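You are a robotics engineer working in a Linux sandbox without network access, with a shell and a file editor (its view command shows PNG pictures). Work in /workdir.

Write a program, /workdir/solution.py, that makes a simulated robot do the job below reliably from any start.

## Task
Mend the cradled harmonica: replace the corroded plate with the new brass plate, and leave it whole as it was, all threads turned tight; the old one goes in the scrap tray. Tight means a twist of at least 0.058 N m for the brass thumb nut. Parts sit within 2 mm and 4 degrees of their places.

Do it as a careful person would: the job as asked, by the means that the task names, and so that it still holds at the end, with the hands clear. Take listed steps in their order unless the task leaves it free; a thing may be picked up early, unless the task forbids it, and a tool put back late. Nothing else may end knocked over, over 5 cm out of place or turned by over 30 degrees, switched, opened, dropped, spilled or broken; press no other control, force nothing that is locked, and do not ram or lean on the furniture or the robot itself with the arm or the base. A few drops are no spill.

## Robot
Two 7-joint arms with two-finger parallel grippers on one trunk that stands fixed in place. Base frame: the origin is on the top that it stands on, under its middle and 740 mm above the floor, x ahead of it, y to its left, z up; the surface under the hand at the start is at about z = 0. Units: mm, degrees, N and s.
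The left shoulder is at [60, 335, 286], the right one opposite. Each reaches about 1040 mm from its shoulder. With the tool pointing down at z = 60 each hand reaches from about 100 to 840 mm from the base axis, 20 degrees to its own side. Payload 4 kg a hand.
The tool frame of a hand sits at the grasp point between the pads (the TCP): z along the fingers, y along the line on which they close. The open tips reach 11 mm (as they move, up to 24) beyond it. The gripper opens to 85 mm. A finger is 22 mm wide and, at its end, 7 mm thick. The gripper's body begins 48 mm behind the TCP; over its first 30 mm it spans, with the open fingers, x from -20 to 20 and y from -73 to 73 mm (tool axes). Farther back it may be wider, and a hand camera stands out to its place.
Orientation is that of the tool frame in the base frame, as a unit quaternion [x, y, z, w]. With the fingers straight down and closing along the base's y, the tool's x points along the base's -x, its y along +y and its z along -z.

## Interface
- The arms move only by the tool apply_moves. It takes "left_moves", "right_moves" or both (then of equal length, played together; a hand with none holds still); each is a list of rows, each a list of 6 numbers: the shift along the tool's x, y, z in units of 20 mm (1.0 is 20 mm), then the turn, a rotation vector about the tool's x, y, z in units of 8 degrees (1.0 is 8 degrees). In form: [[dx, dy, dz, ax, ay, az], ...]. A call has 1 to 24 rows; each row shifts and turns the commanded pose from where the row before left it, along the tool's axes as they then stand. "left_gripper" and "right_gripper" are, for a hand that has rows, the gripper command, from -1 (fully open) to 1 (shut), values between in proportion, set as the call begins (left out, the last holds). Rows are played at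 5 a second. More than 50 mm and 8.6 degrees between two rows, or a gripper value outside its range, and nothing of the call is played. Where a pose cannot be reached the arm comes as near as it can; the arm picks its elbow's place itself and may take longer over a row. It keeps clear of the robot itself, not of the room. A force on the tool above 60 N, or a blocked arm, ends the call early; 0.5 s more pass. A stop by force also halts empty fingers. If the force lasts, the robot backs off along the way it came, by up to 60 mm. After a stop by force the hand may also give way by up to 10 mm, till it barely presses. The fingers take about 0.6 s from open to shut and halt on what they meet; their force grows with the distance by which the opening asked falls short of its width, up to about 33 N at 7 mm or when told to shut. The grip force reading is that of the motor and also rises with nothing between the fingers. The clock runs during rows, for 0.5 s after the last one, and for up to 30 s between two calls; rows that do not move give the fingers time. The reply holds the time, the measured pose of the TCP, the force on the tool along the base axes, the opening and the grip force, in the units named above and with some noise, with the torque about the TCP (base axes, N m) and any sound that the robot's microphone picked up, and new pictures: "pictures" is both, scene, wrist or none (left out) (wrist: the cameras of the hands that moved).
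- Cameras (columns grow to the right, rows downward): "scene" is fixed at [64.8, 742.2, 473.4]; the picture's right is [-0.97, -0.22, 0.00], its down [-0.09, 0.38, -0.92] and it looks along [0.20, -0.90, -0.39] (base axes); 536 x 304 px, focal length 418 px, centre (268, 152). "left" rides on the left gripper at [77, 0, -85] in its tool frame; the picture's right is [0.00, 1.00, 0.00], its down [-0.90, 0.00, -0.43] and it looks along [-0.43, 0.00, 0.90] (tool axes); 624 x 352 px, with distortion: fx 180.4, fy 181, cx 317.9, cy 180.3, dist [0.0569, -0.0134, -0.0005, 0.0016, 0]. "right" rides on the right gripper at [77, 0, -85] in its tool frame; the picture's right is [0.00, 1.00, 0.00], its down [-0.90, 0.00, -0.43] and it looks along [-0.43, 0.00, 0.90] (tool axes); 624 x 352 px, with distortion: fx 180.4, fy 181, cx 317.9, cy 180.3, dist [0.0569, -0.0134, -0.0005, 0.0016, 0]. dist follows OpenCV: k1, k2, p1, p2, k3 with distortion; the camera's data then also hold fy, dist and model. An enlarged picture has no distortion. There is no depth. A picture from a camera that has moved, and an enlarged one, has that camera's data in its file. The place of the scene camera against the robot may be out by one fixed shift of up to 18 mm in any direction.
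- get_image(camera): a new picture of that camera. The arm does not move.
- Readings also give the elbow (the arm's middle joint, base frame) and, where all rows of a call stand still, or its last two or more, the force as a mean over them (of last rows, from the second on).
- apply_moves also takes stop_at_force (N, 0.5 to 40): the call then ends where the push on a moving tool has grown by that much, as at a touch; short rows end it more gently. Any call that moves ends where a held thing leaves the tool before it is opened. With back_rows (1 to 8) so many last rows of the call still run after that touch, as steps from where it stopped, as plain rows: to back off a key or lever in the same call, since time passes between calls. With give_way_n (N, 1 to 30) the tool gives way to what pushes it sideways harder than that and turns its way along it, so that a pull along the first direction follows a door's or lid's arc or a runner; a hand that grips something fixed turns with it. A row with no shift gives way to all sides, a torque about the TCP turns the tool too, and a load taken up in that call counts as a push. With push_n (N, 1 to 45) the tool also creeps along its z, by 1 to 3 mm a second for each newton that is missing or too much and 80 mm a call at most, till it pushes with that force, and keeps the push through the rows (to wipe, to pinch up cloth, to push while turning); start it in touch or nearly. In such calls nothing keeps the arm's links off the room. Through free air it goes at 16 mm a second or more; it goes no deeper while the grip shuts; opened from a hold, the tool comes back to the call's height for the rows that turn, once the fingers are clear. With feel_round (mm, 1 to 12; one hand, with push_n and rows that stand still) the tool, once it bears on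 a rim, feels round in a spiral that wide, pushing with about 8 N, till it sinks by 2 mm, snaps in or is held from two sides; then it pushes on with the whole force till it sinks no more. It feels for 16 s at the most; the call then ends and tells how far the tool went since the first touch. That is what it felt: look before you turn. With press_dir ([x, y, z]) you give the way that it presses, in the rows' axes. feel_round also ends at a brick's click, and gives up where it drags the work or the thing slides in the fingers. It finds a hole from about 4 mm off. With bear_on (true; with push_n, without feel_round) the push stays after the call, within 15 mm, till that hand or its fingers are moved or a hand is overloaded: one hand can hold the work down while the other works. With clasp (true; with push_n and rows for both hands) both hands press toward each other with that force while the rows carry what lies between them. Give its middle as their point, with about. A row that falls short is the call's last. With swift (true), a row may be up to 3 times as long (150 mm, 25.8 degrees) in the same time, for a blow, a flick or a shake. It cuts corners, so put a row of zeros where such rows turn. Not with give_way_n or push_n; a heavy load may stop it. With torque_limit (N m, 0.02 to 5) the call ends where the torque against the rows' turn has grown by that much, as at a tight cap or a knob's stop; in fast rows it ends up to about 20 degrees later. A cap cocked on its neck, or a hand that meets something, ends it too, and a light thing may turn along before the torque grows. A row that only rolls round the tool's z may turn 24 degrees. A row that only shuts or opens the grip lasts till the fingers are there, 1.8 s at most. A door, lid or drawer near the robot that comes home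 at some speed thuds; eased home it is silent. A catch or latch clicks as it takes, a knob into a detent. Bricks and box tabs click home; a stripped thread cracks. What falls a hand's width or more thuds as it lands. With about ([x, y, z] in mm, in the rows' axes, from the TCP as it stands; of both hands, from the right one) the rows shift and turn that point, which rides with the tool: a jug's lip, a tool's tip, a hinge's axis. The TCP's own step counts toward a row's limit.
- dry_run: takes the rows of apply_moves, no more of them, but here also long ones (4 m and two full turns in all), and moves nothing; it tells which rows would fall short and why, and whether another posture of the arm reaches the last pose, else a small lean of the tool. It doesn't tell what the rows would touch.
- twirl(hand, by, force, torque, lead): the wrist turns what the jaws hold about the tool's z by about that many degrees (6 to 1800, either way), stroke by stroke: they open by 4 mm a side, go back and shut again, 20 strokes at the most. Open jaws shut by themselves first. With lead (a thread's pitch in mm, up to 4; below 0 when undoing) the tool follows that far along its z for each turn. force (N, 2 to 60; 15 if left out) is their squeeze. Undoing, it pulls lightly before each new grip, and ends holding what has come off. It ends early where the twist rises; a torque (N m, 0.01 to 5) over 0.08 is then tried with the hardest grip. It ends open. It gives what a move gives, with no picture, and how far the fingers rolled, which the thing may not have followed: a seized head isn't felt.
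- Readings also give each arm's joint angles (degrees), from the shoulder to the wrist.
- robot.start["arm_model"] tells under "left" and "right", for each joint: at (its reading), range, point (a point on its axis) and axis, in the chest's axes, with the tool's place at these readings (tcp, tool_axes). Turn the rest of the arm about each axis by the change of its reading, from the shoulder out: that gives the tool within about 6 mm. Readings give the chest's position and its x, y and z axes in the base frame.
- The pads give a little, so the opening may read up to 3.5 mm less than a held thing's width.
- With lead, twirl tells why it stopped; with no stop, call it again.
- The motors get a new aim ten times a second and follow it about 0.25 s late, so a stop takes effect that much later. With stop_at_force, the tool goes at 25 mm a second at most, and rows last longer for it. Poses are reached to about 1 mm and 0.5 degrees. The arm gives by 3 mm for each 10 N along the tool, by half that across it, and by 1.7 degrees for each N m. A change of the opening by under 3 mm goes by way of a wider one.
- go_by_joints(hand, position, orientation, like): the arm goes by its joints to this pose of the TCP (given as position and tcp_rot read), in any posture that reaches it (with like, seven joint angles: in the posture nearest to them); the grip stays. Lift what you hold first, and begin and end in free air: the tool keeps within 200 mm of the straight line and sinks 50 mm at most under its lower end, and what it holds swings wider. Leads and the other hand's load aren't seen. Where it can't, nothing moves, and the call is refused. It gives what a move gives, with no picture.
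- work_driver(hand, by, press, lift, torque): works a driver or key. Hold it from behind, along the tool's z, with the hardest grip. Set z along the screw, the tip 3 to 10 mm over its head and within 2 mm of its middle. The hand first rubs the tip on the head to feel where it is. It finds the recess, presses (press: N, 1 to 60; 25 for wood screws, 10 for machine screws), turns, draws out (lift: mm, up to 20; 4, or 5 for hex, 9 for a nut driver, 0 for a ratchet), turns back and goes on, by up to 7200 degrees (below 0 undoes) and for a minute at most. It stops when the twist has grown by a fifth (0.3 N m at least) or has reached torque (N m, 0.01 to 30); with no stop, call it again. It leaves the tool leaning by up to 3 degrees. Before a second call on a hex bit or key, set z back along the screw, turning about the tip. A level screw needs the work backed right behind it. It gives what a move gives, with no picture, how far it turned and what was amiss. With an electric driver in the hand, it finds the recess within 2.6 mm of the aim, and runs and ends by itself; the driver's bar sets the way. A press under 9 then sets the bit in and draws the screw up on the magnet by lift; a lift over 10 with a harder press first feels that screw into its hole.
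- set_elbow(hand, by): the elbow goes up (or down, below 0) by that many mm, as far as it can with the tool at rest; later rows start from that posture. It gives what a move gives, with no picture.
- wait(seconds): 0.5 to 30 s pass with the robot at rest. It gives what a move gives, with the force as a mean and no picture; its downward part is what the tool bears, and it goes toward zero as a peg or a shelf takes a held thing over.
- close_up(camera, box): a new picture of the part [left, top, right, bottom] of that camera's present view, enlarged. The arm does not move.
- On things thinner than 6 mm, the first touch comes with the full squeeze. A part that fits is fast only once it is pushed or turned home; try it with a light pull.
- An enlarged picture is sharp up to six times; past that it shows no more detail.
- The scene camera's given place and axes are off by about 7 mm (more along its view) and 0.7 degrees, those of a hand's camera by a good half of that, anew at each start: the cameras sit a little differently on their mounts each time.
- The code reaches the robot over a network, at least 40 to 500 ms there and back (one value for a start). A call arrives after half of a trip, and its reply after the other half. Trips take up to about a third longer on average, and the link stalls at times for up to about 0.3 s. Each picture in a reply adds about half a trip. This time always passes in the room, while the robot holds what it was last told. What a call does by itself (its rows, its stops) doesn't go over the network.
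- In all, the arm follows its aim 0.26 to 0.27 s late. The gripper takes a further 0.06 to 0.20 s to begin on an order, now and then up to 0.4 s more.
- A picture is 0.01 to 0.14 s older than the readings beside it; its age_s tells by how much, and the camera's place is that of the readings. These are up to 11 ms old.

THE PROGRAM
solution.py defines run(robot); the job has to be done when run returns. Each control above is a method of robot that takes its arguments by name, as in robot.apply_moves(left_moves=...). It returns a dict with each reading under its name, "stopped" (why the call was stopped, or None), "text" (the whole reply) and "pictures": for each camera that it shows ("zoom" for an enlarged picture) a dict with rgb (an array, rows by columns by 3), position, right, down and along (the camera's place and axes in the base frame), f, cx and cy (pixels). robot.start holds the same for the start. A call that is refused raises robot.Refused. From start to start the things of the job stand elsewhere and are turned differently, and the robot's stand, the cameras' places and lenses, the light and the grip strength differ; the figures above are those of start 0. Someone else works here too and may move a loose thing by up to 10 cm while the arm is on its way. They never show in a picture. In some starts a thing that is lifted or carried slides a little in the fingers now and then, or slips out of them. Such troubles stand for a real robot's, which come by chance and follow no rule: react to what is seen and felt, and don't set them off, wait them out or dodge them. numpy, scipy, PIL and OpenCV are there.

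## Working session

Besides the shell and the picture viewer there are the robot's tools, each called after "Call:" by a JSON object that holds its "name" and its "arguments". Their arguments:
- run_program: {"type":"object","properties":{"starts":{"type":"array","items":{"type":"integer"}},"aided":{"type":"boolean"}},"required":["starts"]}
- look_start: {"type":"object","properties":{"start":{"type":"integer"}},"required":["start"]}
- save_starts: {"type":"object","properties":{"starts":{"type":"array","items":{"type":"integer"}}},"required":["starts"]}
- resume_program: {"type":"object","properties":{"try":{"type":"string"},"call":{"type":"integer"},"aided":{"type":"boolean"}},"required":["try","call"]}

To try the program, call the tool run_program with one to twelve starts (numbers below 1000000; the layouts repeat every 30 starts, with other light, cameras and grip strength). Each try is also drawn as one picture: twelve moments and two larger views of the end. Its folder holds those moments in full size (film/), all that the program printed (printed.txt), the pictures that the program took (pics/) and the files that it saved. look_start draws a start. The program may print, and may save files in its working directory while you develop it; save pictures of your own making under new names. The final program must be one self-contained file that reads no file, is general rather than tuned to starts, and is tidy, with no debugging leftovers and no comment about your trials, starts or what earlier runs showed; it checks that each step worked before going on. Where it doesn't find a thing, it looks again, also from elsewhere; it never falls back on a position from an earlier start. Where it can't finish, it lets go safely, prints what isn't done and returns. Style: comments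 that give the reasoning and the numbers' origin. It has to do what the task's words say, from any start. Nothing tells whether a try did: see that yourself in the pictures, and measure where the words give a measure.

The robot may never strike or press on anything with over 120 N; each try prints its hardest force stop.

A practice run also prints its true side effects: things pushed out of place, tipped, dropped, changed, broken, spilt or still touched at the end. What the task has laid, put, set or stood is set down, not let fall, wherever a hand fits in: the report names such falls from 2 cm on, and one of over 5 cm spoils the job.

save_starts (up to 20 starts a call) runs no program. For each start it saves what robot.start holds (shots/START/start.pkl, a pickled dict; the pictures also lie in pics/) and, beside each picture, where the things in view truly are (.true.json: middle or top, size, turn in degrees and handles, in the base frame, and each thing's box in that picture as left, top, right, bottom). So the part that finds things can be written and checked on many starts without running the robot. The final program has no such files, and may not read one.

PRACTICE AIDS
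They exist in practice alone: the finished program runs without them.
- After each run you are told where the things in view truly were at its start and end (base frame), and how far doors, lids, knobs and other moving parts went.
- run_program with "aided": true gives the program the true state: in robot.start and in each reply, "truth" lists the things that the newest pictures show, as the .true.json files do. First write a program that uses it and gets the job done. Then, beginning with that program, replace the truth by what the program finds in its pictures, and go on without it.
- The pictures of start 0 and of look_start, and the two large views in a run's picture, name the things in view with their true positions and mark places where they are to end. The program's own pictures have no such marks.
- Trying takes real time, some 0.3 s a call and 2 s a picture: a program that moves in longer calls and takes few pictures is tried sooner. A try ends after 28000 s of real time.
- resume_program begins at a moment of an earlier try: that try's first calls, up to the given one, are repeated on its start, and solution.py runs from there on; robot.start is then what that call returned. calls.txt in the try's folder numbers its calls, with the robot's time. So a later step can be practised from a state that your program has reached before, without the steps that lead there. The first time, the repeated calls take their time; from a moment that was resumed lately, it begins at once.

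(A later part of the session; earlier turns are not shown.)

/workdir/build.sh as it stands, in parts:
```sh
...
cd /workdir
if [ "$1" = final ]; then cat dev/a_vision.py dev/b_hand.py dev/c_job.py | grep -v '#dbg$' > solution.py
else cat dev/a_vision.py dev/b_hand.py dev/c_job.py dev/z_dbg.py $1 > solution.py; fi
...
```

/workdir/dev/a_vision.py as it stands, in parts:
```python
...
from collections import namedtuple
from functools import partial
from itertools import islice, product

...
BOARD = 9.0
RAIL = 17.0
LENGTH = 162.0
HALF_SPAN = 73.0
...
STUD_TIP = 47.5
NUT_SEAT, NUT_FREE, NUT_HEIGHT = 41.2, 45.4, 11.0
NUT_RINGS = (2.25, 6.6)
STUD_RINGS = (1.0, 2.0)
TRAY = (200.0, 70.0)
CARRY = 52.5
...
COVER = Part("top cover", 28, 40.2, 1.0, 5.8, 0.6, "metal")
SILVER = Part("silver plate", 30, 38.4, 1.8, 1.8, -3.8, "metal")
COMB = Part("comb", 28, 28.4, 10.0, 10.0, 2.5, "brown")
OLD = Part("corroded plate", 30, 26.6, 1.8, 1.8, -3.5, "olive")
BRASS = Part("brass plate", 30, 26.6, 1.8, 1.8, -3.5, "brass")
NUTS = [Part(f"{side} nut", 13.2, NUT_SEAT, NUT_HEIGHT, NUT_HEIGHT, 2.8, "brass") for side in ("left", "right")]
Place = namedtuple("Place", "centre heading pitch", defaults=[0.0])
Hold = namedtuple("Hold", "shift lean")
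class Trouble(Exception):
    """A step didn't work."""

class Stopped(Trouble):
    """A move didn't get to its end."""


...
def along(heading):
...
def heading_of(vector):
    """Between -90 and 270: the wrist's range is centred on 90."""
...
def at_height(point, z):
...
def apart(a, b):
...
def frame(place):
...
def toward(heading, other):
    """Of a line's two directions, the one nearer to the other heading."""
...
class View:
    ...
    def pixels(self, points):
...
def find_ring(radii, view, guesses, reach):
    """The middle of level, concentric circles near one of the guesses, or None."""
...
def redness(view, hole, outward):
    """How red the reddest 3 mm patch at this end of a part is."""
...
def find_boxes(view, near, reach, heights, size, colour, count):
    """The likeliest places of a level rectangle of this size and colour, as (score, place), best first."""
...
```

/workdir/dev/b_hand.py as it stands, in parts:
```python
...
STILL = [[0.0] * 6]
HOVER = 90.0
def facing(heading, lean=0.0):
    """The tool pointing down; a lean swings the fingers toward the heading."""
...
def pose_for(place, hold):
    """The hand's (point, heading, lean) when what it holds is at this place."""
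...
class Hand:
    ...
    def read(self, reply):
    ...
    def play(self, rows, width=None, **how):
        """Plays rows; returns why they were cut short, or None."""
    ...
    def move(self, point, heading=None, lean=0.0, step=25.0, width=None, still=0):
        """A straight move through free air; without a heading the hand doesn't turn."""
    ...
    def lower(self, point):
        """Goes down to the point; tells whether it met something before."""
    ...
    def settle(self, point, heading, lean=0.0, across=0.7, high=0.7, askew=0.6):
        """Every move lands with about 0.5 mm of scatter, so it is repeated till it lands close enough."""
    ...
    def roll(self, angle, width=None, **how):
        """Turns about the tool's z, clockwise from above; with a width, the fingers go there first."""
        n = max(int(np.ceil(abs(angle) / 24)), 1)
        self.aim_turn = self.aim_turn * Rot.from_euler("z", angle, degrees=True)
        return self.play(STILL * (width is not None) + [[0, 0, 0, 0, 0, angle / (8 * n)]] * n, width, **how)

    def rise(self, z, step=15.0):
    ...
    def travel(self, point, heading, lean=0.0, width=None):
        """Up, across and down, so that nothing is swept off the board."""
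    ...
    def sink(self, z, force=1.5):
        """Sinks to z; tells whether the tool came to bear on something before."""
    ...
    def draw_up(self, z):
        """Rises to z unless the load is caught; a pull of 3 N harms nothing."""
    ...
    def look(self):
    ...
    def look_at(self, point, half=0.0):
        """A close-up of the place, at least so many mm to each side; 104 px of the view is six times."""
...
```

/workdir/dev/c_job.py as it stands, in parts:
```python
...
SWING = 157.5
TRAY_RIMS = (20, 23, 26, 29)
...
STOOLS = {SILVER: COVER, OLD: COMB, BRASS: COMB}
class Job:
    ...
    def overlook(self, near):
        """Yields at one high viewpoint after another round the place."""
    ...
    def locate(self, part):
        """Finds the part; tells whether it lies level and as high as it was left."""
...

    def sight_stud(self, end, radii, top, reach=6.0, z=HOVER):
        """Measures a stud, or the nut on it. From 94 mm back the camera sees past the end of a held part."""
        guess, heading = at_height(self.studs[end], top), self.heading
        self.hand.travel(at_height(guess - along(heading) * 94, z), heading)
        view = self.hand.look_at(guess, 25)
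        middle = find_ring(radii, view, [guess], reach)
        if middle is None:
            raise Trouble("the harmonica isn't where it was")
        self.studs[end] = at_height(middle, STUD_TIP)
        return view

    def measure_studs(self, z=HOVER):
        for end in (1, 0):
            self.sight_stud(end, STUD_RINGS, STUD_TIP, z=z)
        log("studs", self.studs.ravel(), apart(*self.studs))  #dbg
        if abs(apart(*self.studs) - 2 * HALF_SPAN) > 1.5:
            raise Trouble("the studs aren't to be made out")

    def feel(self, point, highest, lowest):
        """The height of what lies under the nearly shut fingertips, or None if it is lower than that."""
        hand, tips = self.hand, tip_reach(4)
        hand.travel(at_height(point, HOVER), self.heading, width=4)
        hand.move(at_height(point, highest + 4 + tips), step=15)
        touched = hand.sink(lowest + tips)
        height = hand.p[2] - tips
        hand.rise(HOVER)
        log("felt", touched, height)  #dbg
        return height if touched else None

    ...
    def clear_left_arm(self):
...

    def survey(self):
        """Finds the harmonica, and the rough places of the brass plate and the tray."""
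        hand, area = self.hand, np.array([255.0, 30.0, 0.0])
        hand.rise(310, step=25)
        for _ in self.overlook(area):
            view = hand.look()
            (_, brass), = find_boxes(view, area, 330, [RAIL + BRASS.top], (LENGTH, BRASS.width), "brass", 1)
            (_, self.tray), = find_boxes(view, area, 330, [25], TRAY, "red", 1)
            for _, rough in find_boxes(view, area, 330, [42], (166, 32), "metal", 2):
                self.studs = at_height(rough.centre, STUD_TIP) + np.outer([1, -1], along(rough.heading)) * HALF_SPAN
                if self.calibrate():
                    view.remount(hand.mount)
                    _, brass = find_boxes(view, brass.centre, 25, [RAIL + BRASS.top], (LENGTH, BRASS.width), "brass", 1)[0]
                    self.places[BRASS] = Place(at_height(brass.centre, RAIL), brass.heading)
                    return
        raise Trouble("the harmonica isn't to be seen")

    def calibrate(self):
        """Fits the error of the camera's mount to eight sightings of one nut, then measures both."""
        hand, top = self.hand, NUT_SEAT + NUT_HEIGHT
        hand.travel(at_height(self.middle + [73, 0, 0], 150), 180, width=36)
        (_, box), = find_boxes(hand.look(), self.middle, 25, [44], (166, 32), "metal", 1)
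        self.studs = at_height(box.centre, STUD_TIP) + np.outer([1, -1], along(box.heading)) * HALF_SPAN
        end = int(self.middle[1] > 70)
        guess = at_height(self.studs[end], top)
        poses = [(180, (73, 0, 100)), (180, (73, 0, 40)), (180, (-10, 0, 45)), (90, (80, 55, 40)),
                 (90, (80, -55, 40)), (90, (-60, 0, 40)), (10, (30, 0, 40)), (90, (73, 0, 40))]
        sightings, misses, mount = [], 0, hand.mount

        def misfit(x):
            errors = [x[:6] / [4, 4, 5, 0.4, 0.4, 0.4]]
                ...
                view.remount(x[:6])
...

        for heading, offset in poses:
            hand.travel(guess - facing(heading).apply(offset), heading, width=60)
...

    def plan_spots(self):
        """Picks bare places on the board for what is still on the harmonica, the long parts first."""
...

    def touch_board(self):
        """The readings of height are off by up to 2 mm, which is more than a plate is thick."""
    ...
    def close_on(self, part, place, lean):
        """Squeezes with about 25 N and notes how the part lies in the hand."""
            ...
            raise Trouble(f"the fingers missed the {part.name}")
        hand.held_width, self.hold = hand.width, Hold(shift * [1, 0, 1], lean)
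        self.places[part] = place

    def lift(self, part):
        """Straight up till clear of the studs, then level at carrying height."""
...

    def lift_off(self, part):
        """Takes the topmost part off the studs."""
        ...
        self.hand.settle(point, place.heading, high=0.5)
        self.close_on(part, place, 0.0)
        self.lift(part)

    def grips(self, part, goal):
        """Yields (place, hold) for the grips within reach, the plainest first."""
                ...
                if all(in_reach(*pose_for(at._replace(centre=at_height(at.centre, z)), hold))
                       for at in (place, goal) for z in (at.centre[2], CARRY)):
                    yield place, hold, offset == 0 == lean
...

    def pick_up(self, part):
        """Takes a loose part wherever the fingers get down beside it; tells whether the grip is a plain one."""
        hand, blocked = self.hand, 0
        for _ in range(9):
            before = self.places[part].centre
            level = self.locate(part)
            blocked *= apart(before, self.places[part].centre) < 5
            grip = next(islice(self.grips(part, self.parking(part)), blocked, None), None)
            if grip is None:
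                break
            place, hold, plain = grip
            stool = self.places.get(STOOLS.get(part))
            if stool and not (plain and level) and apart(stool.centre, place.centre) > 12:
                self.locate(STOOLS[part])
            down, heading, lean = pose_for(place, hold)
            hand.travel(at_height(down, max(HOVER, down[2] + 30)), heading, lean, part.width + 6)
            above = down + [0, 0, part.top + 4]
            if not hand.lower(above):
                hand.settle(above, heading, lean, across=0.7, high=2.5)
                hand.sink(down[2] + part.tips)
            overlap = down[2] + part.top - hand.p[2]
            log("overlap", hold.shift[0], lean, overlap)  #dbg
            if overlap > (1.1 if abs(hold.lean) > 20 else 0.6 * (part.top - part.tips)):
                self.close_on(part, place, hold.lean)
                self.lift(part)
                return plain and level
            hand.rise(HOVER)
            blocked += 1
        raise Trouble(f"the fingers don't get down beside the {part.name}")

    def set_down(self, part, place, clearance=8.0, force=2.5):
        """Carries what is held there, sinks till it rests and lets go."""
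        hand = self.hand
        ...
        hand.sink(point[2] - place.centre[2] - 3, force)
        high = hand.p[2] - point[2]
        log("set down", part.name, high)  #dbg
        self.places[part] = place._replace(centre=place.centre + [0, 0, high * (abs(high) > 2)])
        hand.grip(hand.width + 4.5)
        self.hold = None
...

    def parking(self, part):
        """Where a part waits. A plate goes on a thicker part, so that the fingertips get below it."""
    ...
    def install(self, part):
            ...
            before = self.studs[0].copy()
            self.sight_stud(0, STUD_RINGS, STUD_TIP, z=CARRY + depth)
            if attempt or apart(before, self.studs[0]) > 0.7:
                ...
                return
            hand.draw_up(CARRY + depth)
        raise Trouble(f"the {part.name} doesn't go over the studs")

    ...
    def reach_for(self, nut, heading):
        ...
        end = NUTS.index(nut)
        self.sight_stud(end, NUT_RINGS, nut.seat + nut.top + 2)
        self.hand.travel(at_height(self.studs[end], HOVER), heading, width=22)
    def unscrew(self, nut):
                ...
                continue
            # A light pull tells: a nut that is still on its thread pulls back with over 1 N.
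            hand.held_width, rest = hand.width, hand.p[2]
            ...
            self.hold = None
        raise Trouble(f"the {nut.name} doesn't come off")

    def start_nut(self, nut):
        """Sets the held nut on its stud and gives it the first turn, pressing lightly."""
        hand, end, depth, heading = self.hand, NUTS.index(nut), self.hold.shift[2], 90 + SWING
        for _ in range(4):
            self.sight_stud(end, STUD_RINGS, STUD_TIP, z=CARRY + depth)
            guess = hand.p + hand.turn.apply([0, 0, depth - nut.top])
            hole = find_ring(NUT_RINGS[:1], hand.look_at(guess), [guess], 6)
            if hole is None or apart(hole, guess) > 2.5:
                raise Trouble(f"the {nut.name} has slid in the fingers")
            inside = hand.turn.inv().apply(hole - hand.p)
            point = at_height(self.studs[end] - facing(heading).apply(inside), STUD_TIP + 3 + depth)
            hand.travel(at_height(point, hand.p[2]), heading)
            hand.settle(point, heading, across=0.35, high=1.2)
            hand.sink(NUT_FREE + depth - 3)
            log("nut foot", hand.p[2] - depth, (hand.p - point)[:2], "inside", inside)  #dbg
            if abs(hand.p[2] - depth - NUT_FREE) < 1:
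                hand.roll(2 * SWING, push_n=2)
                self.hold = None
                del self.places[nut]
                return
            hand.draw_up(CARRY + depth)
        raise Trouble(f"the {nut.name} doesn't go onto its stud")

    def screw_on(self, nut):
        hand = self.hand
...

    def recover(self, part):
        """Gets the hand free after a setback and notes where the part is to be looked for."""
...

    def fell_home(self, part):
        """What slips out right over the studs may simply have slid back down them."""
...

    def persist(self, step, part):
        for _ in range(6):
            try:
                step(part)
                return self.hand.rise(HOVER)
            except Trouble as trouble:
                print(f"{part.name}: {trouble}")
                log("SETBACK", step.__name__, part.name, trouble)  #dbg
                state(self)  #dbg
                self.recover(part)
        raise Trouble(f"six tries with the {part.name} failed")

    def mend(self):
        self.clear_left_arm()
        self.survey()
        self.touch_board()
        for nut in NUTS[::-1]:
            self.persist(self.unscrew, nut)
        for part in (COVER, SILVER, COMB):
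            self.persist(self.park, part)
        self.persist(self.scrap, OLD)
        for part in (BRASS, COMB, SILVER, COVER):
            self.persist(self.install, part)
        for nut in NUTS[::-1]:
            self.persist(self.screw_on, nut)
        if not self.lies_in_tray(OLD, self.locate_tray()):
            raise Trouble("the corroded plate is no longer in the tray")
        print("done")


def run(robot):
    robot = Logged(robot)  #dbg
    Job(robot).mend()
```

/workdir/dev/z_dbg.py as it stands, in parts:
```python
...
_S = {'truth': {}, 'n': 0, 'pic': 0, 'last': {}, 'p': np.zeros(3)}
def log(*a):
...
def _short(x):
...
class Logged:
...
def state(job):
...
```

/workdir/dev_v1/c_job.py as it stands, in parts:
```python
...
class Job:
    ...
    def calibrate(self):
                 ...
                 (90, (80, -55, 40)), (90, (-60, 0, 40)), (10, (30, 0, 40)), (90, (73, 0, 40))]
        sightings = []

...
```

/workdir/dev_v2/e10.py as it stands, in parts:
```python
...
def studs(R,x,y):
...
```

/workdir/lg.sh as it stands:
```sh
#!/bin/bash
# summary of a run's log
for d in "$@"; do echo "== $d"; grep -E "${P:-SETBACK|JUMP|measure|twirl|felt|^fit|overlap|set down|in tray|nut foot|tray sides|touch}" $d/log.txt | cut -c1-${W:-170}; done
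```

View /workdir/runs/028_start8/film.png

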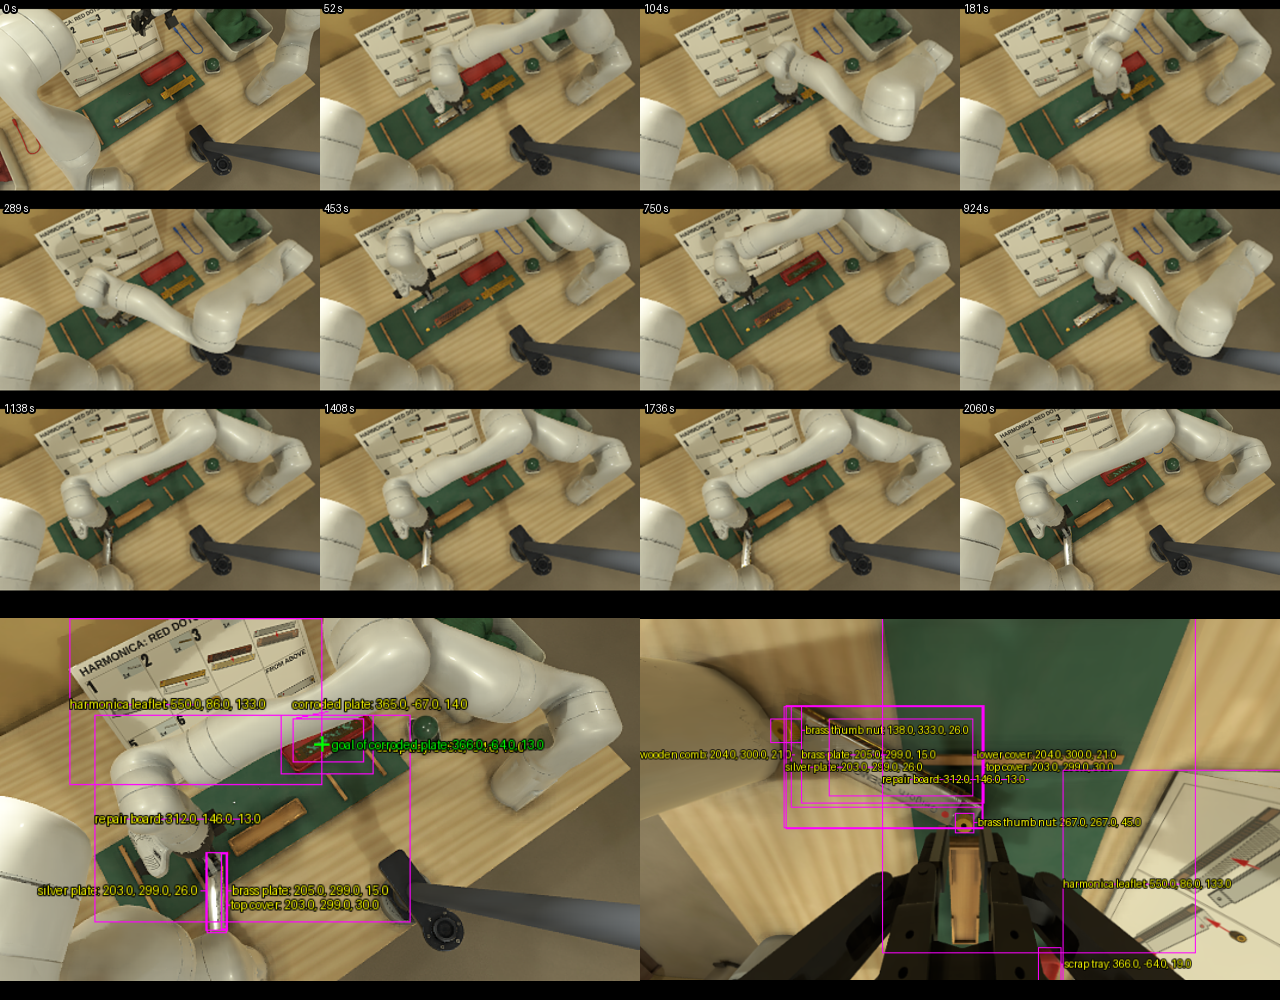

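```bash
cd /workdir && python3 - <<'E'
import re,glob,collections,numpy as np
D=collections.defaultdict(list)
for f in glob.glob('runs/02[78]_*/log.txt'):
    cur=None
    for l in open(f):
        m=re.match(r'grasp (.*?) \d',l)
        if m: cur=m.group(1); continue
        if cur and "'push_n': 3}" in l:
            D[cur].append(float(re.search(r'F \[(.*?)\]',l).group(1).split()[2]))
        elif cur and l.startswith('TRUE'): cur=None
for k,v in D.items(): print(k,len(v),np.percentile(v,[0,5,50,95,100]).round(2))
E
grep -A3 -E "'push_n': 3" runs/028_start1/log.txt | sed -E 's/ J \[[^]]*\]//; s/ T \[[^]]*\]//' | cut -c1-150 | head -24
P="SETBACK|JUMP|measure|overlap|set down|grasp|left the tool|^nuts|nut top|TRUE" W=200 ./lg.sh runs/028_start27 | sed -n '/left the tool/,/measure comb.*XX/p' | head -60
```

```text
top cover 45 [-0.6  -0.4  -0.2   0.36  0.6 ]
silver plate 47 [-0.9 -0.6 -0.4 -0.   0. ]
comb 55 [-0.5  -0.43 -0.2   0.1   0.2 ]
corroded plate 37 [-1.   -0.92 -0.5  -0.3  -0.2 ]
brass plate 39 [-0.9  -0.71 -0.4   0.    0.1 ]
right nut 27 [-0.5  -0.3   0.    0.17  0.3 ]
left nut 52 [-2.1  -1.94 -1.3   0.2   0.6 ]
  #92 t198 n3 {'push_n': 3} p [217.2  20.7  77.7] h247.6 F [-0.1  0.2  0.5] w 12.7 g 16.4 
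  #93 t200 n5  p [217.1  20.7  77.7] h247.6 F [ 0.1 -0.  -0. ] w 12.7 g 16.4 
  #94 t201 n4 {'push_n': 3} p [217.1  20.6  82.5] h247.6 F [-0.3 -0.3 -0.2] w 12.7 g 16.8 
  #95 t203 n3 {'push_n': 3} p [216.6  20.5  86.1] h247.6 F [ 0.  -0.1  0.2] w 12.7 g 16.5 
  #96 t208 n21 {'stop_a': 4} p [216.2 -17.6  85.3] h89.9 F [-0.7 -1.1 -0.4] w 12.7 g 16.7 
  #97 t210 n4 {'stop_a': 4} p [215.1 -17.7  44. ] h90.0 F [ 0.6 -0.2 -0.3] w 12.7 g 16.6 
  #98 t214 n12 {'push_n': 2.5} p [215.7 -17.9  37.4] h89.9 F [-0.  -0.1  0.9] w 12.7 g 16.7 
--
  #142 t337 n3 {'push_n': 3} p [216.1 165.8  77.3] h247.3 F [ 0.  -0.   0.2] w 12.6 g 16.4 
  #143 t338 n5  p [216.  165.8  77.1] h247.3 F [-0.   0.   0.1] w 12.6 g 16.2 
  #144 t340 n4 {'push_n': 3} p [215.9 165.8  81.9] h247.3 F [ 0.  -0.1 -0.2] w 12.6 g 16.3 
  #145 t342 n3 {'push_n': 3} p [215.9 165.7  86. ] h247.3 F [-0.1 -0.1  0.1] w 12.6 g 16.8 
  #146 t347 n21 {'stop_a': 4} p [215.9 212.8  86.5] h90.5 F [0.1 0.1 0. ] w 12.6 g 16.7 
  #147 t349 n4 {'stop_a': 4} p [216.5 211.8  43.1] h90.0 F [0.2 0.3 0.7] w 12.6 g 16.3 
  #148 t352 n12 {'push_n': 2.5} p [216.9 211.9  36.8] h90.0 F [-0.2 -0.2  1.3] w 12.6 g 16.6 
--
  #167 t385 n6 {'push_n': 3} p [215.8  93.   72. ] h90.2 F [-0.1 -0.1 -0.1] w 28.3 g 26.4 
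  #168 t386 n3 {'push_n': 3} p [216.   92.8  75.3] h90.2 F [-0.2 -0.  -0.2] w 28.3 g 26.3 
TRUE brasn [216, -18, 15] y157 t0 z[9, 20] | brasn [217, 211, 15] y157 t0 z[9, 20] | brasp [212, -120, 18] y-90 t0 z[17, 19] | corrp [217, 94, 28] y-9
  #169 t396 n13 {'stop_a': 4} p [254.8 301.6  76.2] h180.2 F [ 1.4 -0.4  0.2] w 28.3 g 26.0 
  #170 t398 n3 {'stop_a': 4} p [257.3 303.7  42.1] h180.2 F [-0.2  0.5  0.2] w 28.3 g 26.5 
--
  #186 t428 n8 {'push_n': 3} p [216.6  93.4  67.5] h90.3 F [ 0.1 -0.1 -0. ] w 30.0 g 26.5 
  #187 t430 n3 {'push_n': 3} p [217.2  93.6  71.9] h90.2 F [0. 0. 0.] w 30.0 g 26.2 
```

```bash
cd /workdir && for s in 27 18 16; do echo == $s; grep -B3 -m1 "SETBACK" runs/028_start$s/log.txt | sed -E 's/ J \[[^]]*\]//; s/ T \[[^]]*\]//' | cut -c1-300;  P="SETBACK|JUMP|measure|overlap|set down|grasp|^nuts|nut top|^fit|nut foot" W=150 ./lg.sh runs/028_start$s | sed -n '/SETBACK/,$p' | awk '/^fit|nut foot/{print; exit} {print}' | head -64; done
```

```text
== 27
TRUE brasp [212, -120, 54] y-90 t0 z[53, 55] | corrp [315, -101, 14] y-105 t0 z[13, 15]
JUMP brass plate [212.0, -120.0, 54.0] -> brasp [182, 8, 14] y-78 t3 z[9, 19] call 276 hand [215.2  10.2  71.2]
  #276 t549 n9 {'stop_a': 4} p [215.2  10.2  71.6] h90.2 F [ 0.3  0.6 -0.6] w 21.1 g 0.0 ['stopped in row 6 (right hand): the held thing left the tool; the commanded pose is now the measured one']
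SETBACK install brass plate it slipped out of the fingers
SETBACK install brass plate it slipped out of the fingers
measure brass plate [182.6    7.51  12.61] 101.767 -2.826 span 146.087 dots [0.77 0.42]
measure comb [273.98 101.07   9.17] 89.844 -0.15 span 145.914 dots [0.89 0.41]
overlap 0.0 -2.826 -12.519
measure brass plate [182.8    7.64  12.7 ] 101.764 -3.098 span 146.185 dots [0.78 0.49]
measure comb [274.1  100.88   9.52] 89.829 0.108 span 146.036 dots [0.92 0.42]
overlap 4.772 -33.098 -12.026
measure brass plate [182.67   7.66  12.48] 101.666 -2.581 span 145.56 dots [0.79 0.51]
measure comb [274.12 100.92   9.31] 89.775 0.071 span 145.845 dots [0.91 0.42]
overlap 35.0 -2.581 -11.721
measure brass plate [182.89   7.55  12.86] 101.695 -2.611 span 146.12 dots [0.76 0.51]
measure comb [274.14 100.77   9.4 ] 89.83 0.366 span 145.918 dots [0.91 0.42]
overlap 28.132 32.389 -12.168
measure brass plate [182.86   7.55  12.64] 101.786 -2.727 span 145.862 dots [0.77 0.52]
measure comb [274.25 100.79   8.49] 89.714 -0.028 span 145.85 dots [0.91 0.42]
overlap -35.0 -2.727 -3.922
measure brass plate [182.83   7.52  12.5 ] 101.72 -2.598 span 145.961 dots [0.74 0.52]
measure comb [274.18 100.93   9.39] 89.83 0.023 span 145.761 dots [0.91 0.42]
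overlap -30.228 -32.598 -4.09
measure brass plate [182.81   7.74  13.12] 101.73 -2.646 span 146.056 dots [0.79 0.51]
measure comb [274.11 100.82   9.39] 89.775 -0.039 span 145.88 dots [0.92 0.42]
overlap 60.0 -2.646 -6.873
measure brass plate [182.81   7.7   12.43] 101.741 -2.695 span 145.959 dots [0.8  0.52]
measure comb [274.2  101.08   8.95] 89.865 0.323 span 146.02 dots [0.91 0.42]
overlap 53.132 32.305 -1.917
measure brass plate [182.86   7.65  12.83] 101.714 -2.721 span 146.292 dots [0.74 0.51]
measure comb [274.13 100.82   9.6 ] 89.755 -0.08 span 145.888 dots [0.9  0.42]
overlap -60.0 -2.721 5.748
grasp brass plate 30.1 shift [-59.98   0.45  19.55] lean 0
set down brass plate 3.251
measure brass plate [272.63 100.32  19.25] 89.903 0.008 span 145.888 dots [0.87 0.41]
overlap 0.0 0.008 6.748
grasp brass plate 30.0 shift [-0.42  0.13 18.95] lean 0
set down brass plate 2.648
measure brass plate [275.57 100.95  18.13] 89.661 0.288 span 146.113 dots [0.88 0.35]
measure brass plate [275.33 100.91  18.53] 89.865 0.268 span 145.956 dots [0.85 0.45]
overlap 0.0 0.268 6.931
grasp brass plate 29.8 shift [-0.73 -0.77 18.67] lean 0
set down brass plate 4.628
SETBACK install brass plate the brass plate can't be got straight into the hand
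measure brass plate [274.34 100.97  19.59] 89.742 0.133 span 146.055 dots [0.86 0.36]
overlap 0.0 0.133 6.886
grasp brass plate 30.0 shift [-0.33 -0.66 19.22] lean 0
set down brass plate 0.485
measure brass plate [274.7  100.76  18.93] 89.877 0.51 span 146.217 dots [0.87 0.44]
overlap 0.0 0.0 6.3
grasp brass plate 29.9 shift [ 0.04 -0.5  19.1 ] lean 0
fit brass plate 0.3 [ 0.56 -0.41]
== 18
TRUE corrp [216, 146, 28] y-90 t0 z[27, 29] | lowec [217, 146, 34] y-90 t0 z[21, 48] | silvp [216, 146, 53] y-90 t1 z[52, 54] | topc [325, 191, 12] y-90 t0 z[9, 15] | woodc [216, 146, 34] y-90 t0 z[29, 39]
JUMP silver plate [216.0, 146.0, 53.0] -> silvp [290, 177, 12] y-92 t9 z[9, 15] call 174 hand [305.6 184.5  70. ]
  #174 t364 n6 {'stop_a': 4} p [305.6 184.5  70.4] h90.3 F [ 0.3 -0.1  0. ] w 23.1 g 0.2 ['stopped in row 5 (right hand): the held thing left the tool; the commanded pose is now the measured one']
SETBACK park silver plate it slipped out of the fingers
SETBACK park silver plate it slipped out of the fingers
measure silver plate [289.47 177.66  10.46] 87.884 0.335 span 146.038 dots [0.81 0.01]
measure top cover [324.71 191.91   8.2 ] 90.162 0.191 span 146.26 dots [0.97 0.09]
overlap -6.868 35.0 -2.623
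measure silver plate [289.31 177.65  10.47] 87.893 0.203 span 145.839 dots [0.84 0.  ]
measure top cover [324.84 192.03   8.77] 90.167 -0.189 span 145.984 dots [0.97 0.11]
overlap 28.132 35.0 -2.923
measure silver plate [289.28 177.69  10.29] 87.998 0.865 span 145.932 dots [0.83 0.  ]
measure top cover [324.97 192.     8.77] 90.265 0.103 span 145.999 dots [0.97 0.11]
overlap -41.868 35.0 1.777
grasp silver plate 22.2 shift [-42.55  -1.91  28.2 ] lean 35
SETBACK park silver plate the fingers missed the silver plate
measure silver plate [286.92 177.96  10.75] 88.098 -0.137 span 145.872 dots [0.83 0.01]
measure top cover [326.17 192.21   8.82] 90.829 -0.285 span 145.93 dots [0.97 0.11]
overlap -6.868 35.0 1.977
grasp silver plate 24.6 shift [-6.74 -3.81 27.9 ] lean 35
SETBACK park silver plate the fingers missed the silver plate
measure silver plate [287.84 177.98  10.58] 88.202 0.109 span 146.238 dots [0.82 0.  ]
measure top cover [326.54 192.     8.95] 91.065 0.243 span 145.792 dots [0.96 0.11]
overlap -6.868 35.0 1.477
grasp silver plate 29.6 shift [-6.84 -1.37 26.  ] lean 35
set down silver plate -1.6
grasp comb 28.1 shift [ 0.19 -0.32 25.7 ] lean 0.0
set down comb 0.1
grasp corroded plate 29.9 shift [-0.42  0.19 19.5 ] lean 0.0
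set down corroded plate 7.5
measure brass plate [211.16 -69.21  17.09] 90.153 -0.413 span 145.861 dots [0.91 0.26]
overlap 0.0 0.0 5.6
grasp brass plate 30.0 shift [ 0.2  -0.34 19.6 ] lean 0
fit brass plate 0.4 [-0.42 -0.36]
== 16
grasp left nut 12.8 shift [-0.11  0.67 26.4 ] lean 0
  #463 t967 n3 {'push_n': 3} p [213.9 264.8  38.9] h90.2 F [-0.   0.2 -0. ] w 12.8 g 15.4 
  #464 t968 n3 {'push_n': 3} p [214.9 264.6  44.4] h90.2 F [ 0.2 -0.4  0.6] w 7.8 g 0.8 
SETBACK screw_on left nut it slipped out of the fingers
SETBACK screw_on left nut it slipped out of the fingers
nut top [213.23 264.65  19.81]
overlap 0.0 0.0 9.1
grasp left nut 12.8 shift [ 0.35 -0.07 26.3 ] lean 0
nut foot 44.6 [ 0.55 -0.02] inside [-0.57 -0.81 15.3 ]
```

```bash
cd /workdir && cp -r dev dev_v3 && python3 - <<'E'
s=open('dev/a_vision.py').read()
s=s.replace('''from functools import partial
''','''from contextlib import suppress
from functools import partial
''')
s=s.replace('''class Stopped(Trouble):''','''class Lost(Trouble):
    """The harmonica isn't where it was taken to be."""


class Stopped(Trouble):''')
open('dev/a_vision.py','w').write(s)

s=open('dev/c_job.py').read()
def between(a,b): return s[s.index(a):s.index(b)]
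s=s.replace('''            raise Trouble("the harmonica isn't where it was")''','''            raise Lost("the harmonica isn't where it was")''')
s=s.replace('''            raise Trouble("the studs aren't to be made out")''','''            raise Lost("the studs aren't to be made out")''')
s=s.replace(between('    def sight_stud(','    def feel('),'''    def sight_stud(self, end, z=HOVER, reach=6.0):
        """Measures a stud, or the nut on it. From 94 mm back the camera sees past the end of a held part."""
        bare = NUTS[end] in self.places
        guess, heading = at_height(self.studs[end], STUD_TIP if bare else NUT_SEAT + NUT_HEIGHT + 1), self.heading
        self.hand.travel(at_height(guess - along(heading) * 94, z), heading)
        view = self.hand.look_at(guess, 25)
        middle = find_ring(STUD_RINGS if bare else NUT_RINGS, view, [guess], reach)
        if middle is None:
            raise Lost("the harmonica isn't where it was")
        self.studs[end] = at_height(middle, STUD_TIP)
        return view

    def measure_studs(self, z=HOVER, reach=6.0):
        """Measures both studs; returns the pictures."""
        views = [self.sight_stud(end, z, reach) for end in (1, 0)][::-1]
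        log("studs", self.studs.ravel(), apart(*self.studs))  #dbg
        if abs(apart(*self.studs) - 2 * HALF_SPAN) > 1.5:
            raise Lost("the studs aren't to be made out")
        return views

    def find_harmonica(self, near, reach, heading, confirm):
        """Tries what looks like the harmonica's topmost part from high up, till a closer look confirms it."""
        top = next((part for part in (COVER, SILVER, COMB, OLD, BRASS) if part not in self.places), COVER)
        for _ in self.overlook(near):
            for _, box in find_boxes(self.hand.look(), near, reach, (30, 43), (LENGTH + 3, top.width + 3), top.colour, 3):
                self.studs = at_height(box.centre, STUD_TIP) + np.outer([1, -1], along(toward(box.heading, heading))) * HALF_SPAN
                with suppress(Lost):
                    return confirm()
        raise Trouble("the harmonica isn't to be seen")

''')
s=s.replace(between('    def survey(','        poses = [(180'),'''    def survey(self):
        """Finds the harmonica, and the rough places of the brass plate and the tray."""
        area = np.array([255.0, 30.0, 0.0])
        self.hand.rise(310, step=25)
        self.find_harmonica(area, 330, 90, self.calibrate)
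        next(self.overlook(area))
        view = self.hand.look()
        (_, brass), = find_boxes(view, area, 330, [RAIL + BRASS.top], (LENGTH, BRASS.width), BRASS.colour, 1)
        (_, self.tray), = find_boxes(view, area, 330, TRAY_RIMS, TRAY, "red", 1)
        self.places[BRASS] = Place(at_height(brass.centre, RAIL), brass.heading)

    def calibrate(self):
        """Fits the error of the camera's mount to eight sightings of one nut, then measures both."""
        hand, top = self.hand, NUT_SEAT + NUT_HEIGHT
        hand.mount = np.zeros(6)
        hand.travel(at_height(self.middle + [73, 0, 0], 150), 180, width=36)
        (_, box), = find_boxes(hand.look(), self.middle, 25, [44], (166, 32), "metal", 1)
        self.studs = at_height(box.centre, STUD_TIP) + np.outer([1, -1], along(box.heading)) * HALF_SPAN
        end = int(self.middle[1] > 70)
        guess = at_height(self.studs[end], top)
''')
s=s.replace('sightings, misses, mount = [], 0, hand.mount','sightings = []')
s=s.replace(between('        for heading, offset in poses:','    def plan_spots('),'''        for tried, (heading, offset) in enumerate(poses):
            hand.travel(guess - facing(heading).apply(offset), heading, width=60)
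            view = hand.look_at(guess, 25)
            hole = find_ring(NUT_RINGS, view, [guess], 18)
            if hole is not None:
                sightings.append((view, view.pixels(hole)))
                fit = least_squares(misfit, np.r_[hand.mount, hole[:2]], loss="soft_l1", f_scale=3)
                hand.mount, guess = fit.x[:6], at_height(fit.x[6:], top)
            elif tried - len(sightings) >= 2:
                raise Lost("there is no nut on it")
        log("mount", hand.mount, "nut", guess, "misfit", np.abs(fit.fun[6:]).max() * 0.1)  #dbg
        self.studs += at_height(guess - self.studs[end], 0)
        hand.grip(36)
        dots = [redness(view, at_height(stud, COVER.seat + COVER.top), self.heading + turn)
                for view, stud, turn in zip(self.measure_studs(reach=16), self.studs, (0, 180))]
        log("dots", dots)  #dbg
        if dots[1] > dots[0] + 0.25:
            self.studs = self.studs[::-1].copy()

''')
s=s.replace('''        hand.held_width, self.hold = hand.width, Hold(shift * [1, 0, 1], lean)
        self.places[part] = place
''','''        hand.held_width, self.hold = hand.width, Hold(shift * [1, 0, 1], lean)
''')
s=s.replace(between('    def lift(','    def lift_off('),'''    def comes_free(self, part, rise):
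        """Draws the held part up. If it sticks or brings more than its own weight along, it is put back."""
        hand, start = self.hand, self.hand.p[2]
        free = hand.draw_up(start + rise)
        hand.play(STILL * 4)
        log("pull", part.name, free, hand.force[2])  #dbg
        if free and -hand.force[2] < (0.7 if part in NUTS else 1.5):
            return True
        hand.sink(start)
        return False

    def lift(self, part, place):
        """Straight up till clear of the studs, then level at carrying height."""
        hand = self.hand
        point, heading, lean = pose_for(Place(at_height(place.centre, CARRY), place.heading), self.hold)
        on_studs = apart(place.centre, self.middle) < LENGTH and place.centre[2] > 24
        if not self.comes_free(part, max(on_studs * (STUD_TIP + 1 - place.centre[2]), 3)):
            raise Trouble(f"the {part.name} is caught")
        hand.rise(point[2], step=10)
        if place.pitch:
            hand.move(at_height(point, hand.p[2]), heading, lean)
        state(self)  #dbg

''')
s=s.replace('''        self.close_on(part, place, 0.0)
        self.lift(part)''','''        self.close_on(part, place, 0.0)
        self.lift(part, place)''')
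s=s.replace(between('    def pick_up(','    def set_down('),'''    def pick_up(self, part):
        """Takes a loose part wherever the fingers get down beside it; tells whether the grip is a plain one."""
        hand, blocked = self.hand, 0
        for attempt in range(18):
            before = self.places[part].centre
            level = self.locate(part)
            blocked *= apart(before, self.places[part].centre) < 5
            grip = next(islice(self.grips(part), blocked, None), None)
            if grip is None:
                break
            place, hold, plain = grip
            # A plate that has to be taken anew goes on its stool, which the laden hand can't look for.
            stool = self.places.get(STOOLS.get(part))
            if stool and blocked < 2 and not (plain and level) and apart(stool.centre, place.centre) > 12:
                self.locate(STOOLS[part])
            down, heading, lean = pose_for(place, hold)
            hand.travel(at_height(down, max(HOVER, down[2] + 30)), heading, lean, part.width + 6)
            above = down + [0, 0, part.top + 4]
            if not hand.lower(above):
                hand.settle(above, heading, lean, across=0.7, high=2.5)
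                hand.sink(down[2] + part.tips)
            overlap = down[2] + part.top - hand.p[2]
            log("overlap", hold.shift[0], lean, overlap)  #dbg
            if overlap > (1.1 if abs(hold.lean) > 20 else 0.6 * (part.top - part.tips)):
                self.close_on(part, place, hold.lean)
                self.lift(part, place)
                return plain and level
            hand.rise(HOVER)
            blocked += 1
        raise Trouble(f"the fingers don't get down beside the {part.name}")

''')
s=s.replace('def grips(self, part, goal):','def grips(self, part):').replace('for at in (place, goal) for z in','for at in (place, self.parking(part)) for z in')
s=s.replace('''        high = hand.p[2] - point[2]
        log("set down", part.name, high)  #dbg
        self.places[part] = place._replace(centre=place.centre + [0, 0, high * (abs(high) > 2)])
''','''        log("set down", part.name, hand.p[2] - point[2])  #dbg
        self.places[part] = place
''')
s=s.replace('self.sight_stud(0, STUD_RINGS, STUD_TIP, z=CARRY + depth)','self.sight_stud(0, CARRY + depth)')
s=s.replace('''            hand.draw_up(CARRY + depth)
        raise Trouble(f"the {part.name} doesn't go over the studs")''','''            if not self.comes_free(part, CARRY + depth - hand.p[2]):
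                break
        raise Trouble(f"the {part.name} doesn't go over the studs")''')
s=s.replace('self.sight_stud(end, NUT_RINGS, nut.seat + nut.top + 2)','self.sight_stud(end)')
s=s.replace(between('            # A light pull tells','        raise Trouble(f"the {nut.name} doesn\'t come off")'),'''            hand.held_width, self.hold = hand.width, Hold(np.array([0, 0, hand.p[2] - NUT_FREE]), 0.0)
            if self.comes_free(nut, 2.5):
                hand.draw_up(CARRY + self.hold.shift[2])
                return self.set_down(nut, self.parking(nut))
            self.hold = None
''')
s=s.replace(between('    def start_nut(','    def screw_on('),'''    def start_nut(self, nut):
        """Sets the held nut on its stud and gives it the first turn, pressing lightly."""
        hand, end, depth, heading = self.hand, NUTS.index(nut), self.hold.shift[2], 90 + SWING
        for _ in range(4):
            self.sight_stud(end, CARRY + depth)
            guess = hand.p + hand.turn.apply([0, 0, depth - nut.top])
            hole = find_ring(NUT_RINGS[:1], hand.look_at(guess), [guess], 6)
            if hole is None or apart(hole, guess) > 2.5:
                raise Trouble(f"the {nut.name} has slid in the fingers")
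            inside = hand.turn.inv().apply(hole - hand.p)
            point = at_height(self.studs[end] - facing(heading).apply(inside), STUD_TIP + 3 + depth)
            hand.travel(at_height(point, hand.p[2]), heading)
            hand.settle(point, heading, across=0.35, high=1.2)
            hand.sink(NUT_FREE + depth - 6)
            log("nut foot", hand.p[2] - depth, (hand.p - point)[:2], "inside", inside)  #dbg
            hand.roll(2 * SWING, push_n=2, about=inside.tolist())
            if not self.comes_free(nut, 2.5):
                self.hold = None
                del self.places[nut]
                return
            hand.draw_up(CARRY + depth)
        raise Trouble(f"the {nut.name} doesn't go onto its stud")

''')
s=s.replace(between('    def recover(','    def fell_home('),'''    def let_go(self, part):
        """Frees the hand: what it holds goes to its waiting place, or else is put down where it is."""
        hand = self.hand
        with suppress(Trouble):
            # What has tilted in the fingers hangs lower, so it is carried higher.
            if self.hold and hand.held_width and self.comes_free(part, 3):
                hand.draw_up(CARRY + 8 + self.hold.shift[2])
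                self.set_down(part, self.parking(part))
        with suppress(Slipped):
            if self.hold and hand.held_width:
                hand.sink(self.hold.shift[2] - 3)
        if hand.p[2] < HOVER - 5 or self.hold:
            hand.grip(hand.width + 6)
            hand.rise(HOVER)

    def recover(self, part, trouble):
        """Gets the hand free after a setback and notes where things are to be looked for."""
        hand = self.hand
        self.let_go(part)
        if self.hold:
            under = hand.p - frame(Place(hand.p, hand.heading)).apply(self.hold.shift)
            self.places[part], self.hold = Place(at_height(under, BOARD), heading_of(along(hand.heading))), None
            if self.fell_home(part):
                del self.places[part]
        if isinstance(trouble, Lost):
            self.find_harmonica(self.middle, 130, self.heading, partial(self.measure_studs, reach=16))

''')
s=s.replace(s[s.index('    def persist('):],'''    def persist(self, step, part):
        for _ in range(6):
            try:
                step(part)
                return self.hand.rise(HOVER)
            except Trouble as trouble:
                print(f"{part.name}: {trouble}")
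                log("SETBACK", step.__name__, part.name, trouble)  #dbg
                state(self)  #dbg
                self.recover(part, trouble)
        raise Trouble(f"six tries with the {part.name} failed")

    def mend(self):
        steps = ([("unscrew", self.unscrew, nut) for nut in NUTS[::-1]]
                 + [("take off", self.park, part) for part in (COVER, SILVER, COMB)]
                 + [("scrap", self.scrap, OLD)]
                 + [("put on", self.install, part) for part in (BRASS, COMB, SILVER, COVER)]
                 + [("tighten", self.screw_on, nut) for nut in NUTS[::-1]]
                 + [("check on", self.scrap, OLD)])
        try:
            self.clear_left_arm()
            self.survey()
            self.touch_board()
            while steps:
                self.persist(*steps[0][1:])
                steps.pop(0)
            print("The harmonica is mended and the corroded plate is in the tray.")
        except (Trouble, self.robot.Refused) as trouble:
            print(f"Stopped: {trouble}. Not done:", ", ".join(f"{verb} the {part.name}" for verb, _, part in steps))
            with suppress(Trouble, self.robot.Refused):
                self.let_go(steps[0][2])
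                self.hand.rise(HOVER + 60)


def run(robot):
    robot = Logged(robot)  #dbg
    Job(robot).mend()
''')
open('dev/c_job.py','w').write(s)

s=open('dev/b_hand.py').read()
s=s.replace('''        n = max(int(np.ceil(abs(angle) / 24)), 1)
''','''        n = max(int(np.ceil(abs(angle) / (8 if "about" in how else 24))), 1)
''')
open('dev/b_hand.py','w').write(s)
E
cat > dev/x4.py <<'E'

import json, os
def truth_of(job, key):
    job.hand.look()
    return [x for x in _S['truth'] if key in x['name'] and 'centre' in x]
KEY = {COVER: 'top cover', SILVER: 'silver', COMB: 'comb', OLD: 'corroded', BRASS: 'brass plate', NUTS[0]: 'nut', NUTS[1]: 'nut'}
def drop_at(job, part, point):
    """carry toward the point and open the fingers on the way"""
    hand = job.hand
    hand.move(at_height(point, hand.p[2]))
    hand.grip(hand.width + 9)
    hand.held_width = None
    hand.grip(part.width - 7)
    log('DROP', part.name, (point - job.middle)[:2], [_short(x) for x in truth_of(job, KEY[part])])
def run(robot):
    robot = Logged(robot)
    job = Job(robot)
    rng = np.random.default_rng(int(abs(robot.start['right_position'][0] * 10)))
    job.clear_left_arm(); job.survey(); job.touch_board()
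    for nut in NUTS[::-1]:
        job.persist(job.unscrew, nut)
    try:
        for part in (COVER, SILVER, COMB):
            for k in range(2):
                if part not in STOOLS: job.plan_spots()
                job.lift_off(part)
                way = job.parking(part).centre - job.middle
                d = rng.uniform(8, 45)
                drop_at(job, part, job.middle + way / np.linalg.norm(way[:2]) * d)
                job.recover(part, None)
                job.persist(job.park, part)
                job.persist(job.install, part)
                print(part.name, round(d), 'ok')
            job.persist(job.park, part)
    except Trouble as t:
        print('FAILED', part.name, round(d), t)
E
./build.sh dev/x4.py
```

```text
built
```

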